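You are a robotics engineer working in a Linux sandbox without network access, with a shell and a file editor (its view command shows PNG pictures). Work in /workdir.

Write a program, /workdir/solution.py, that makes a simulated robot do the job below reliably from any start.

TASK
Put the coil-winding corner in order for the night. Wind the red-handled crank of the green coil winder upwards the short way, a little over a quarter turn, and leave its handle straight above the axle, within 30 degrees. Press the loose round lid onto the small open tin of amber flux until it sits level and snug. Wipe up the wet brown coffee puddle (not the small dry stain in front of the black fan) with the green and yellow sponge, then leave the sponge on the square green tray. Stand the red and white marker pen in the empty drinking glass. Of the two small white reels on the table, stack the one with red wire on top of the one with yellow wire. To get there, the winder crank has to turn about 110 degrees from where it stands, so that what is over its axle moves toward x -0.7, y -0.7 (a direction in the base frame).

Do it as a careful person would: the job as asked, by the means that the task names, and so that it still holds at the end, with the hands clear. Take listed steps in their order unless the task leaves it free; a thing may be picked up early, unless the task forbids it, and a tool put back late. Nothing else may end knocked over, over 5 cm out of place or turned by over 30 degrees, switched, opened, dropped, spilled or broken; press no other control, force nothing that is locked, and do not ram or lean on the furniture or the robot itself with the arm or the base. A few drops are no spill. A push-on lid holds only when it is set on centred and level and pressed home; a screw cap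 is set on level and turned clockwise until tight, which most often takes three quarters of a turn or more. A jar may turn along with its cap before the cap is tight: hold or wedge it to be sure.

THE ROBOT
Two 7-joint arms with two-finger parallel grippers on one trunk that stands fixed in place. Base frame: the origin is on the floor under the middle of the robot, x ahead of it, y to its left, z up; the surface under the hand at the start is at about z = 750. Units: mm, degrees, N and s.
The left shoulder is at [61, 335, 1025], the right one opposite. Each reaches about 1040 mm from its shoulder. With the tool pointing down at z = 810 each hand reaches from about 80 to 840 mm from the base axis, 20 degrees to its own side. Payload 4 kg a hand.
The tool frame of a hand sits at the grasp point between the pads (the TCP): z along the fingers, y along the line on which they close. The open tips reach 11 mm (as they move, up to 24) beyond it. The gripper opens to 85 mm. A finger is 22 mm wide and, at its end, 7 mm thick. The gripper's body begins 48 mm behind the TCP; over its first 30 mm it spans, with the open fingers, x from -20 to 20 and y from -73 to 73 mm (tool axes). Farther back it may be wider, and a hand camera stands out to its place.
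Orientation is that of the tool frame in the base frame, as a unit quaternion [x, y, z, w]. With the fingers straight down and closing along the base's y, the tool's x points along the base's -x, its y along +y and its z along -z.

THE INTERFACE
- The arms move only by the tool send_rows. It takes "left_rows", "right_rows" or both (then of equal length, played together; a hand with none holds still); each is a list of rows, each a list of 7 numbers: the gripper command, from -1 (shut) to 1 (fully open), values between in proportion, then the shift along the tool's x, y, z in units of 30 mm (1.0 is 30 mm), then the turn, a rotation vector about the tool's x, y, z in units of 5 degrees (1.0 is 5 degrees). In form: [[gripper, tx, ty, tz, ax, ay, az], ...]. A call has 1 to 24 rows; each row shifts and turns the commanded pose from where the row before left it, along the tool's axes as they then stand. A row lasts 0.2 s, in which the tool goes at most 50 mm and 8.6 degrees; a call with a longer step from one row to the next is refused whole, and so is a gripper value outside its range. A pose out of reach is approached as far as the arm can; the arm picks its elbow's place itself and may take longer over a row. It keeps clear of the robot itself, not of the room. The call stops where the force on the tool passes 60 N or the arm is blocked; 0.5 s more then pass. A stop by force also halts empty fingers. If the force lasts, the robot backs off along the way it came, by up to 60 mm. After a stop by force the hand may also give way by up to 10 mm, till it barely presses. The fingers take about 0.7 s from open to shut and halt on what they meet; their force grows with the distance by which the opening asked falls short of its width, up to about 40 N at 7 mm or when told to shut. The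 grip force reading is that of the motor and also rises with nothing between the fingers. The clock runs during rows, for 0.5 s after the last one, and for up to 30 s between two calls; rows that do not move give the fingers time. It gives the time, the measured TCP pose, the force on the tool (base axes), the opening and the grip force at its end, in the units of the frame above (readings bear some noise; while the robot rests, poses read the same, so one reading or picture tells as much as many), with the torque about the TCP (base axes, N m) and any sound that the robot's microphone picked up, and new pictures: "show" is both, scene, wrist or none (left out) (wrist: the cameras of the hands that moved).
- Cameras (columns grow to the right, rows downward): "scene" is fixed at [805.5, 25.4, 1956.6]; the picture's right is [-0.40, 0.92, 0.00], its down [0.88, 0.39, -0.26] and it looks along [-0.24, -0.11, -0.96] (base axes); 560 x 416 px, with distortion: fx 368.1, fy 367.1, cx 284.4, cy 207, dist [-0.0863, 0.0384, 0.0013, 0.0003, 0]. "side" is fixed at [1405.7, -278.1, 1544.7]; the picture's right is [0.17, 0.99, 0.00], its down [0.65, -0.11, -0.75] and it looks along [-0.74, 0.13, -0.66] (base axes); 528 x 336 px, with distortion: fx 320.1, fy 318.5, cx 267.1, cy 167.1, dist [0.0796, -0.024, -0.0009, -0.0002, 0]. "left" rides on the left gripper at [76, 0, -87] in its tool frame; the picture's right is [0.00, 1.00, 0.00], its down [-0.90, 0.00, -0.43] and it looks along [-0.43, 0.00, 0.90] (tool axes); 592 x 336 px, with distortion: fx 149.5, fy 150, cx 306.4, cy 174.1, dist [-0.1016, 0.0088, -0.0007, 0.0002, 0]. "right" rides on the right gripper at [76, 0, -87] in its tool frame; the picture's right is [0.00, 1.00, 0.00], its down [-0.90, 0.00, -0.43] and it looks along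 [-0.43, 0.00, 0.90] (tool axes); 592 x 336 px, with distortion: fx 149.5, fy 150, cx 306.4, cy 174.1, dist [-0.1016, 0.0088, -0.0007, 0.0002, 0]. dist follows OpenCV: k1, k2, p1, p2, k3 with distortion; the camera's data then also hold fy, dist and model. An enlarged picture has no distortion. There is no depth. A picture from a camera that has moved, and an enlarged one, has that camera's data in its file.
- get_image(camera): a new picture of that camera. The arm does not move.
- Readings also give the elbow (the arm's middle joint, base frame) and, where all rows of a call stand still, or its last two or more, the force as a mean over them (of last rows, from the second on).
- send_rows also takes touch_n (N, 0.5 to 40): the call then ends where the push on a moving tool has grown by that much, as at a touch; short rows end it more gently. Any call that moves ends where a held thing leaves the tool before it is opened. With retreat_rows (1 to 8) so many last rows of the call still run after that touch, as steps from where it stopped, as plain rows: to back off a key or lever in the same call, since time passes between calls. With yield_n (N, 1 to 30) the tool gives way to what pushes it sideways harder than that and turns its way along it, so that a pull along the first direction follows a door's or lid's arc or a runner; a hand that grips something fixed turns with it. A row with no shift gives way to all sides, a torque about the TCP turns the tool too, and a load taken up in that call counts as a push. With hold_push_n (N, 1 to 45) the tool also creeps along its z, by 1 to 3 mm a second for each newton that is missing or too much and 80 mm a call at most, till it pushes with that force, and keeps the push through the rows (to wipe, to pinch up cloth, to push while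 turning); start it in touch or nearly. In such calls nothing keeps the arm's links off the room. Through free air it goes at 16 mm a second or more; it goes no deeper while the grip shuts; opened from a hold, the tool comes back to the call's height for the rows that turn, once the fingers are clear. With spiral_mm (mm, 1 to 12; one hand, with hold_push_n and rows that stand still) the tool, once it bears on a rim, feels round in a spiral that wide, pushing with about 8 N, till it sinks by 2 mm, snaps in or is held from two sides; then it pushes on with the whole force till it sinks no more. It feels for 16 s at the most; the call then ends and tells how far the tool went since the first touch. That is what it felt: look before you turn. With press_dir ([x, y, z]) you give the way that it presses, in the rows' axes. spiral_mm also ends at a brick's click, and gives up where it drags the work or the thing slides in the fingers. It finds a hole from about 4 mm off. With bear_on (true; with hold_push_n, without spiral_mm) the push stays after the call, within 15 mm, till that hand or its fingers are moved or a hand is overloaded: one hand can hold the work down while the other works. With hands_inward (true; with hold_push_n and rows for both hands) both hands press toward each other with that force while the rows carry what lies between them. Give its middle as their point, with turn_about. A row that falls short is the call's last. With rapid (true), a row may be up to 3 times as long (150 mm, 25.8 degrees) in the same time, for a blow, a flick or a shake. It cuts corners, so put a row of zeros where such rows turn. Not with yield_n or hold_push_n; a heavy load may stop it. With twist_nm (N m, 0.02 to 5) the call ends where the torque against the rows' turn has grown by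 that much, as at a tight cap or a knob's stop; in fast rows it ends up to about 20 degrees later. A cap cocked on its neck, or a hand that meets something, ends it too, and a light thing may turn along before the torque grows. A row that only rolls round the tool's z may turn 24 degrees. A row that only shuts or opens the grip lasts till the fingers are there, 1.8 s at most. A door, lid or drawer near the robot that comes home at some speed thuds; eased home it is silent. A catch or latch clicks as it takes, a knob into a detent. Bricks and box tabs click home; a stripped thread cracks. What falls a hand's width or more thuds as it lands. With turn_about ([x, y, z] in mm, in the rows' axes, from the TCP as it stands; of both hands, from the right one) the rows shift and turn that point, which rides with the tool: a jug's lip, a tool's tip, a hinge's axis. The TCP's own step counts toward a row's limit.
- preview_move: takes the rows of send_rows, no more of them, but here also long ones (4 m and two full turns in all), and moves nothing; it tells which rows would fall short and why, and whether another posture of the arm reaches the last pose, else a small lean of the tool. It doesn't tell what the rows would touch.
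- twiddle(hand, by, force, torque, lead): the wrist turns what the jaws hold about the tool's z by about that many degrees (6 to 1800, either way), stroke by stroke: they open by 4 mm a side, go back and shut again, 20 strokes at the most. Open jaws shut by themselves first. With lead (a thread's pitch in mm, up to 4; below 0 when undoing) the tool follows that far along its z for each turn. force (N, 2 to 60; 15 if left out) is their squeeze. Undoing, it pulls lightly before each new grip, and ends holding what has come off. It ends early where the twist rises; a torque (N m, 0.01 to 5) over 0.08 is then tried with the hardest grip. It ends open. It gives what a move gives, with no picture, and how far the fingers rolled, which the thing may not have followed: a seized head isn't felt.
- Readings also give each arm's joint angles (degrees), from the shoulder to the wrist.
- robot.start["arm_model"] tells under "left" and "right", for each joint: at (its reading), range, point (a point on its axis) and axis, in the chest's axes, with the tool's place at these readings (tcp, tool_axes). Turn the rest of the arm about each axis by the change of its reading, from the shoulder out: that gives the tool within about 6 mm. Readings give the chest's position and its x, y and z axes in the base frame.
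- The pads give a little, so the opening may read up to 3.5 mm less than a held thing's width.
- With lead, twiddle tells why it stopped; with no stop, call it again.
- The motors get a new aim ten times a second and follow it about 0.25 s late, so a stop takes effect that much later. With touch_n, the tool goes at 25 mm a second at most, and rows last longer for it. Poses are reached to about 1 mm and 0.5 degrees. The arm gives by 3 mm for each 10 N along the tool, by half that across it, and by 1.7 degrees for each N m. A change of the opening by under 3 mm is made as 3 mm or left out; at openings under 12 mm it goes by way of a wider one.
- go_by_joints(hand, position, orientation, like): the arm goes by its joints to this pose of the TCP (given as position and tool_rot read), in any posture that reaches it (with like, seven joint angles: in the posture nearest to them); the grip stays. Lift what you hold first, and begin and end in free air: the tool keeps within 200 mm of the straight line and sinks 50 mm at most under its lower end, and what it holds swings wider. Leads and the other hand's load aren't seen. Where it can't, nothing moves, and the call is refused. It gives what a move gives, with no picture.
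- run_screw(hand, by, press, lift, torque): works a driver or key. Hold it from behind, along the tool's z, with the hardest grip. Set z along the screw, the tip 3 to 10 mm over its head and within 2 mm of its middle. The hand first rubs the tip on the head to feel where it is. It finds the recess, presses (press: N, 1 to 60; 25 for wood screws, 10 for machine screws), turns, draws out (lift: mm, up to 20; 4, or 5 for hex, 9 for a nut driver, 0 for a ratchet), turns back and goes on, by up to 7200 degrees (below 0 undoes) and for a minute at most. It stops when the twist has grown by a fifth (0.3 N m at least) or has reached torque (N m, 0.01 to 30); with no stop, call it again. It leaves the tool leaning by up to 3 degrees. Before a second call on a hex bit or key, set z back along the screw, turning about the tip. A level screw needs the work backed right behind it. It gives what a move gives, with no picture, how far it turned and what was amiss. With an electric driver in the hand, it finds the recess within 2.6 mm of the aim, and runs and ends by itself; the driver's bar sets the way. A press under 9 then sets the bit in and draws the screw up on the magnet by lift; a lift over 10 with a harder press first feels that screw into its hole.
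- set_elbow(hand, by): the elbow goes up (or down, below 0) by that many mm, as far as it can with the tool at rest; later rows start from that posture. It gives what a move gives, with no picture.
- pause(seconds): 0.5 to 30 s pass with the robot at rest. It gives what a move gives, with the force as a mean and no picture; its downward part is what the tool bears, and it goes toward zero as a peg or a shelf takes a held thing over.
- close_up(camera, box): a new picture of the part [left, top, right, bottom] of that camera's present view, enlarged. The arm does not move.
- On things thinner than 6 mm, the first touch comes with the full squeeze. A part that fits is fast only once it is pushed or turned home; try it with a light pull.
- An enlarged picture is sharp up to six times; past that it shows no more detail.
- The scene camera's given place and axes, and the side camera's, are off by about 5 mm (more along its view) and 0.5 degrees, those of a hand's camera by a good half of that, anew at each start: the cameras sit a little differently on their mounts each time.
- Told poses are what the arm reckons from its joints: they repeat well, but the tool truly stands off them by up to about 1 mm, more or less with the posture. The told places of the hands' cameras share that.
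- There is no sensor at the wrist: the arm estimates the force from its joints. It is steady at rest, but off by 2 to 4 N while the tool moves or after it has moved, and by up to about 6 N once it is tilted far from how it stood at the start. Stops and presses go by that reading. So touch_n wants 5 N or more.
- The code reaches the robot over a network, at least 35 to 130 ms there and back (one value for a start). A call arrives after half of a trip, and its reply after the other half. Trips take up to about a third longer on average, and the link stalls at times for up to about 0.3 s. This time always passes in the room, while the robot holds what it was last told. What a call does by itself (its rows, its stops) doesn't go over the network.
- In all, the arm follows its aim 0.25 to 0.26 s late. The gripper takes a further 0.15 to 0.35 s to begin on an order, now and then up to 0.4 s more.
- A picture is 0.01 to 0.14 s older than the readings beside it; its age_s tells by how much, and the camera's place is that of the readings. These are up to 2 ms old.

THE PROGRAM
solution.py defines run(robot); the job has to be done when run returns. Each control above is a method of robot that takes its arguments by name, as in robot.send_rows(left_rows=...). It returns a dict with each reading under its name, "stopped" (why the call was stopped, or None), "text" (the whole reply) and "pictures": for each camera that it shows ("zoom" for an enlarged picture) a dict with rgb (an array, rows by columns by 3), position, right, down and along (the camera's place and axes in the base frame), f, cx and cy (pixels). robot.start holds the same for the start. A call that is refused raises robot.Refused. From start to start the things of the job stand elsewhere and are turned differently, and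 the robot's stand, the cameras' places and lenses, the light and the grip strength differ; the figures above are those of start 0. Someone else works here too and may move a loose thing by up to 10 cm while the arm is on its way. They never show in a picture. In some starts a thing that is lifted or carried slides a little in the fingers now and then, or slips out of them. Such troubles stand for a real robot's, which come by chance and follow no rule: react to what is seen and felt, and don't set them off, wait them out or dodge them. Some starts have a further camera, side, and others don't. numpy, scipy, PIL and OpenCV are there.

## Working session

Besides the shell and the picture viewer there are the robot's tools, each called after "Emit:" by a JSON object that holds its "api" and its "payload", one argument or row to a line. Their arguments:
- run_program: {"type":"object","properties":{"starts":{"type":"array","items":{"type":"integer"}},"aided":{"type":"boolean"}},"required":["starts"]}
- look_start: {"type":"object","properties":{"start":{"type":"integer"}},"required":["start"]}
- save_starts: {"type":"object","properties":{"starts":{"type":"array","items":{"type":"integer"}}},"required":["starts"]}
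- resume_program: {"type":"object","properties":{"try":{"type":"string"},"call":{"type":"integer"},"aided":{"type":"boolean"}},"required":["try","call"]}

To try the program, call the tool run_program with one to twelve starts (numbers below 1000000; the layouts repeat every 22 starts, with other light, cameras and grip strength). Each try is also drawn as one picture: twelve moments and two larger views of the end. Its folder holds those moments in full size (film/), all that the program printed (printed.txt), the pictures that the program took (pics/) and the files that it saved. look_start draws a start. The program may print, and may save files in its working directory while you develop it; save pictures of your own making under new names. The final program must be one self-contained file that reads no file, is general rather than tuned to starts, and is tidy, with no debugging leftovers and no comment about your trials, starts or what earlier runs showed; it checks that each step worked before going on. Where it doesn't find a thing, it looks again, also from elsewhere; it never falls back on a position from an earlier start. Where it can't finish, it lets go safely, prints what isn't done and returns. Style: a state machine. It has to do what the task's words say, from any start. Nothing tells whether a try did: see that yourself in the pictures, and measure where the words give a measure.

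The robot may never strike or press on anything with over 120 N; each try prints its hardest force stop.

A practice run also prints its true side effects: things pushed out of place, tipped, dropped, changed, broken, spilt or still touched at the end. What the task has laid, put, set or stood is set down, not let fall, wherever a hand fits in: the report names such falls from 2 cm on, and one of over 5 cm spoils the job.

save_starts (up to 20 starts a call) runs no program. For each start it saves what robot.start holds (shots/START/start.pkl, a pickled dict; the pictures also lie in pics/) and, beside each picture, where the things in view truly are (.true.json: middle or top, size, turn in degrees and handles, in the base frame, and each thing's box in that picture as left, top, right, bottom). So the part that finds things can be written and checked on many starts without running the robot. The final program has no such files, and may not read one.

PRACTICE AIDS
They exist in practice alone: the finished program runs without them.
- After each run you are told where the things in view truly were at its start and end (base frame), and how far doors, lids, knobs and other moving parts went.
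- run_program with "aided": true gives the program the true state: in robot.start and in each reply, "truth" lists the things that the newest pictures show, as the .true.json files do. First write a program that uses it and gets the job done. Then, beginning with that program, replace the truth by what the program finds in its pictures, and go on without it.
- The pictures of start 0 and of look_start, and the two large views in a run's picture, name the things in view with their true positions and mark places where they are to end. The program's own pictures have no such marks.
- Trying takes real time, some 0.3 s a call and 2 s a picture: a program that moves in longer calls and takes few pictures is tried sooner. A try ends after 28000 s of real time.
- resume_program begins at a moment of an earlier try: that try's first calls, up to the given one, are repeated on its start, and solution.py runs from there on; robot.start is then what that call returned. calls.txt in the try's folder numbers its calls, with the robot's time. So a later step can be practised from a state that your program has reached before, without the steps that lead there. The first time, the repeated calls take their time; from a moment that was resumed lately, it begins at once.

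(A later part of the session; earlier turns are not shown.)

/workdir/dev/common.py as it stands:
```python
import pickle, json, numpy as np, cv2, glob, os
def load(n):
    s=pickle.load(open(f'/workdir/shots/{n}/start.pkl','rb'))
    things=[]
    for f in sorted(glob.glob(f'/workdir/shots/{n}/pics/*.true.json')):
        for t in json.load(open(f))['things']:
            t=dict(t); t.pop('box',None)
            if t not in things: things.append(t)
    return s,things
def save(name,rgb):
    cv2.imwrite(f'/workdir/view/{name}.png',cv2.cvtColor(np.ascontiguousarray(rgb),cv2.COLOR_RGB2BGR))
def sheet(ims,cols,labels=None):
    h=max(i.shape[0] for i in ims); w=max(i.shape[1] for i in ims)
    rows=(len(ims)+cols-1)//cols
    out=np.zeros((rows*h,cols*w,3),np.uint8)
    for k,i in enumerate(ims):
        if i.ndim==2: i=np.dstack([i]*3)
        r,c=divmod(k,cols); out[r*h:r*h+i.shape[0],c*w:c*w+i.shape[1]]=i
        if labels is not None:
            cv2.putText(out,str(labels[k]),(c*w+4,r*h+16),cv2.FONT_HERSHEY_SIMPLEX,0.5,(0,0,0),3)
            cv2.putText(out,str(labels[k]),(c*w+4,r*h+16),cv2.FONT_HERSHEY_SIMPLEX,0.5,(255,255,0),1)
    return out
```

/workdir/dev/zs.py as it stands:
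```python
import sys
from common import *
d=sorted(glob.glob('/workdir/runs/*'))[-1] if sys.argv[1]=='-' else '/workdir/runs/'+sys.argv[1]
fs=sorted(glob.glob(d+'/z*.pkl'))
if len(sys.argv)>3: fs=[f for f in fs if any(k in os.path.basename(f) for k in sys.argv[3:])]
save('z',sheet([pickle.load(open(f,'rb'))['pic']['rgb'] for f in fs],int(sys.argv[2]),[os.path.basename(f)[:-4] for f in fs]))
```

Emit:
{"api": "run_program", "payload": {
  "starts": [6],
  "aided": true
}}

```text
start 6: the program ran to its end; ended at 54 s after 46 calls; force stops 0; side effects: none; picture: runs/006_start6/film.png
truly, at the start (base frame, mm): winder crank middle [525.0, 261.0, 839.0], turned to 70.0 degrees (shut 0.0, open 360.0); flux tin middle [590.0, -75.0, 761.0], turned 56.0 degrees; sponge middle [540.0, 10.0, 766.0]; pin tray middle [716.0, -192.0, 760.0], turned -148.0 degrees; marker pen middle [846.0, -365.0, 759.0], turned 55.0 degrees; rinsing glass middle [926.0, -397.0, 796.0], turned -127.0 degrees; wire reel middle [320.0, 26.0, 768.0], turned 42.0 degrees; wire reel middle [361.0, 122.0, 768.0], turned 145.0 degrees; counter reset button middle [505.0, 265.0, 876.0], slid to -0.0 (shut 0.0, open 2.0); flux tin lid middle [537.0, -169.0, 754.0], turned -45.0 degrees; copper wire spool middle [638.0, 296.0, 812.0], turned to 0.0 degrees (shut 0.0, open 360.0)
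truly, at the end (base frame, mm): winder crank middle [525.0, 261.0, 839.0], turned to 70.0 degrees (shut 0.0, open 360.0); flux tin middle [590.0, -75.0, 761.0], turned 56.0 degrees; sponge middle [716.0, -193.0, 768.0]; pin tray middle [715.0, -193.0, 760.0], turned -148.0 degrees; marker pen middle [846.0, -365.0, 759.0], turned 55.0 degrees; rinsing glass middle [926.0, -397.0, 796.0], turned -127.0 degrees; wire reel middle [320.0, 26.0, 768.0], turned 42.0 degrees; wire reel middle [361.0, 122.0, 768.0], turned 145.0 degrees; soldering iron cord middle [768.0, -115.0, 757.0]; soldering station power switch middle [791.0, -46.0, 786.0], turned to 8.0 degrees (shut 8.0, open -8.0); heat dial middle [846.0, -61.0, 834.0], turned to -60.0 degrees (shut -120.0, open 120.0); soldering station heater switch middle [807.0, -25.0, 829.0], turned to 8.0 degrees (shut 8.0, open -8.0); soldering iron middle [919.0, -135.0, 790.0], turned -45.0 degrees; flux tin lid middle [537.0, -169.0, 754.0], turned -45.0 degrees; soldering station middle [855.0, -29.0, 787.0], turned -45.0 degrees; sensor circuit board middle [923.0, -244.0, 758.0], turned -45.0 degrees
truly, parts that move: winder crank turns from 0 (shut) to 360 (open) degrees: 70 at the start, 70 to 70 on the way, 70 at the end; counter reset button slides from 0 (shut) to 2 (open) mm: -0 at the start, -0 to -0 on the way, -0 at the end; copper wire spool turns from 0 (shut) to 360 (open) degrees: 0 at the start, 0 to 0 on the way, 0 at the end; fume fan switch turns from 8 (shut) to -8 (open) degrees: 8 at the start, 8 to 8 on the way, 8 at the end; fan rotor turns from 0 (shut) to 360 (open) degrees: 0 at the start, 0 to 0 on the way, 0 at the end; soldering station heater switch turns from 8 (shut) to -8 (open) degrees: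 8 at the start, 8 to 8 on the way, 8 at the end; heat dial turns from -120 (shut) to 120 (open) degrees: -60 at the start, -60 to -60 on the way, -60 at the end; soldering station power switch turns from 8 (shut) to -8 (open) degrees: 8 at the start, 8 to 8 on the way, 8 at the end
 47 -35 101  37  44 130]
r rest t=22.8 p=[437.  -60.4 783.9]  F=[0.3, -1.2, 5.4] w=46.8 ff=7.1 q=[ 13  47 -35 101  37  44 130]
r go t=24.3 p=[437.2 -60.7 782.3] err [ 0.2 -0.3  0.4] 0.3 F=[0.0, -1.5, 6.5] w=47.6 ff=6.7 q=[ 13  47 -35 102  37  44 130]
r rest t=25.4 p=[437.2 -60.7 782.3]  F=[0.0, -1.5, 6.5] w=47.6 ff=7.2 q=[ 13  47 -35 102  37  44 130]
r go t=26.2 p=[436.7 -60.9 784.9] err [-0.5 -0.2 -1.4] 0.1 F=[0.9, -1.7, 2.7] w=47.3 ff=6.7 q=[ 13  46 -35 102  37  44 130]
r rest t=27.4 p=[436.8 -60.8 785.1]  F=[0.8, -1.8, 2.8] w=47.3 ff=6.2 q=[ 13  46 -35 102  37  44 130]
r go t=29.1 p=[419.7  -5.8 785.3] err [ 0.7 -1.5  0.2] 0.4 F=[2.5, -3.1, 3.5] w=47.3 ff=6.8 q=[ 21  48 -35  97  36  47 125]
   | 
r go t=30.5 p=[419.2  -4.4 874.1] err [-0.5  1.4 -1.2] 0.4 F=[0.9, -1.3, -1.4] w=46.8 ff=5.0 q=[ 17  41 -41  92  30  58 130]
r go t=31.8 p=[435.6 -61.9 800.1] err [-1.2 -0.3  0. ] 0.1 F=[0.5, -1.2, 0.6] w=46.8 ff=5.0 q=[ 12  45 -37 101  36  46 131]
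r go t=33.2 p=[436.4 -61.3 786.6] err [0.8 0.6 1.5] 0.2 F=[0.4, -1.9, 4.5] w=47.3 ff=5.8 q=[ 13  46 -36 102  37  44 130]
r go t=34.9 p=[419.7  -6.4 784.4] err [ 0.7 -2.1 -0.7] 0.4 F=[1.3, -3.9, 2.8] w=47.3 ff=5.8 q=[ 20  48 -36  97  37  47 125]
r go t=36.7 p=[435.6 -58.1 785.4] err [-1.2  3.5  0.3] 0.6 F=[0.6, 3.5, 4.2] w=47.3 ff=6.2 q=[ 13  46 -35 102  37  44 130]
r go t=38.5 p=[420.5  -6.9 784.8] err [ 1.5 -2.6 -0.3] 0.5 F=[1.1, -2.7, 3.8] w=47.3 ff=6.6 q=[ 20  48 -35  97  36  47 125]
r go t=40.2 p=[435.3 -58.3 785. ] err [-1.5  3.3 -0.1] 0.6 F=[-0.9, 3.8, 3.2] w=47.3 ff=6.3 q=[ 13  47 -36 102  37  44 130]
r go t=41.5 p=[436.3 -60.  873.4] err [ 1.  -1.7 -1.6] 0.4 F=[-0.2, -0.2, -2.0] w=46.8 ff=5.1 q=[  9  39 -42  97  30  56 135]
r go t=44.5 p=[ 716.6 -191.4  859. ] err [ 0.6  0.6 -1. ] 0.7 F=[1.2, -1.2, -0.6] w=46.8 ff=4.8 q=[  6  62 -21  41  19  80 103]
r go t=45.5 p=[ 716.4 -192.6  810.9] err [ 0.4 -0.6 -0.1] 0.6 F=[0.5, -1.7, 2.1] w=46.8 ff=5.0 q=[  5  64 -21  45  20  74 102]
r go t=51.7 p=[ 716.1 -192.1  787.7] err [ 0.1 -0.1  1.7] 0.1 F=[-0.2, -2.1, 5.6] w=47.3 ff=6.3 q=[  5  66 -21  46  20  71 101]
r grip 66 t=52.9 p=[ 715.7 -192.4  786.2]  F=[-0.2, -1.4, 1.4] w=66.0 ff=0.1 q=[  5  66 -21  46  20  71 101]
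r go t=54.0 p=[ 715.1 -192.   865.7] err [-0.6  0.4 -0.5] 0.0 F=[-0.8, -2.0, 0.4] w=66.0 ff=0.2 q=[  5  61 -21  41  19  80 102]
[{'name': 'sponge', 'centre': [716.0, -193.0, 768.0], 'corners': [[718.0, -139.0, 781.0], [667.0, -170.0, 769.0], [714.0, -247.0, 755.0], [765.0, -215.0, 769.0]], 'top_z': 784.0}]
```

```bash
cd /workdir/dev; head -22 ../runs/006_start6/printed.txt | cut -c1-200 | grep -v "the force on the tool changed"; python3 zs.py - 4
```

```text
l go t=1.6 p=[ 430.3  330.5 1150.1] err [0.3 0.5 0.1] 0.1 F=[-2.4, -0.3, 1.0] w=85.2 ff=0.0 q=[-34  11 -43  78   8  94 172]
puddle [427.87904466 -32.98189825 750.        ] [  53   48   74   68 3390] -260.99513072252535 -156.17227043130447
{'name': 'sponge', 'centre': [540.0, 10.0, 766.0], 'corners': [[574.0, 52.0, 753.0], [488.0, 25.0, 779.0], [507.0, -32.0, 753.0], [592.0, -5.0, 753.0]], 'top_z': 782.0}
r jump 2.6s want[ 18  50 -39  66  30  73 143] t=4.2 p=[539.9   9.7 895.6] err [-0.1 -0.3 -0.4] 0.3 F=[0.4, -0.8, 1.2] w=85.2 ff=0.0 q=[ 18  51 -38  66  30  73 143]
r go t=5.6 p=[540.3  10.5 783.7] err [0.3 0.5 0.5] 0.1 F=[-0.4, -0.6, -0.3] w=85.2 ff=0.0 q=[ 18  58 -35  72  34  60 140]
r grip 60 t=6.8 p=[540.4  10.3 784.3]  F=[-1.0, -0.4, 0.3] w=60.9 ff=2.1 q=[ 18  58 -35  72  34  60 140]
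   stopped: stopped in row 1 (right hand): the held thing left the tool; the commanded pose is now the measured one
r grip 56 t=8.2 p=[540.4  10.5 784.5]  F=[-1.3, 0.4, -0.2] w=57.1 ff=4.0 q=[ 18  58 -35  72  34  60 140]
r grip 52 t=9.2 p=[540.6  10.7 785.3]  F=[-1.1, 0.0, 0.3] w=51.2 ff=5.4 q=[ 18  58 -35  72  34  60 140]
r grip 46 t=11.0 p=[540.6  11.  786. ]  F=[-1.3, -1.4, 2.4] w=46.4 ff=6.2 q=[ 18  58 -35  72  34  60 140]
[{'name': 'sponge', 'centre': [541.0, 10.0, 766.0], 'corners': [[573.0, 52.0, 753.0], [489.0, 26.0, 753.0], [508.0, -33.0, 754.0], [592.0, -6.0, 753.0]], 'top_z': 782.0}]
r go t=12.4 p=[540.4  10.4 864.8] err [-0.2 -0.6 -1.2] 0.0 F=[-0.6, -0.1, 0.1] w=46.1 ff=5.0 q=[ 18  52 -38  68  31  69 142]
r go t=13.8 p=[428.1 -33.2 866.9] err [ 0.2 -0.2  0.9] 0.3 F=[0.8, 0.2, -0.5] w=46.1 ff=4.9 q=[ 14  40 -40  96  30  56 133]
r go t=15.1 p=[436.6 -60.5 793.1] err [-0.2  1.1 -0.9] 0.3 F=[1.9, -0.9, -1.3] w=46.1 ff=5.0 q=[ 13  46 -36 101  36  45 131]
r go t=17.8 p=[436.7 -60.4 786.6] err [ 0.1  0.1 13.5] 0.0 F=[1.3, -1.7, 2.3] w=46.4 ff=6.4 q=[ 13  46 -35 101  36  44 130]
r rest t=19.0 p=[436.7 -60.4 786.6]  F=[1.3, -1.6, 2.3] w=46.4 ff=6.2 q=[ 13  46 -35 101  36  44 130]
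r go t=19.7 p=[437.  -60.6 785. ] err [ 0.3 -0.2  0.4] 0.0 F=[0.3, -1.0, 4.3] w=46.4 ff=6.9 q=[ 13  46 -35 101  37  44 130]
r rest t=20.9 p=[436.9 -60.7 784.9]  F=[0.3, -1.0, 4.2] w=46.4 ff=6.9 q=[ 13  46 -35 101  37  44 130]
r go t=21.7 p=[437.  -60.4 784. ] err [0.1 0.3 1.1] 0.0 F=[0.1, -1.3, 5.4] w=46.8 ff=7.4 q=[ 13  47 -35 101  37  44 130]
r rest t=22.8 p=[437.  -60.4 783.9]  F=[0.3, -1.2, 5.4] w=46.8 ff=7.1 q=[ 13  47 -35 101  37  44 130]
r go t=24.3 p=[437.2 -60.7 782.3] err [ 0.2 -0.3  0.4] 0.3 F=[0.0, -1.5, 6.5] w=47.6 ff=6.7 q=[ 13  47 -35 102  37  44 130]
```

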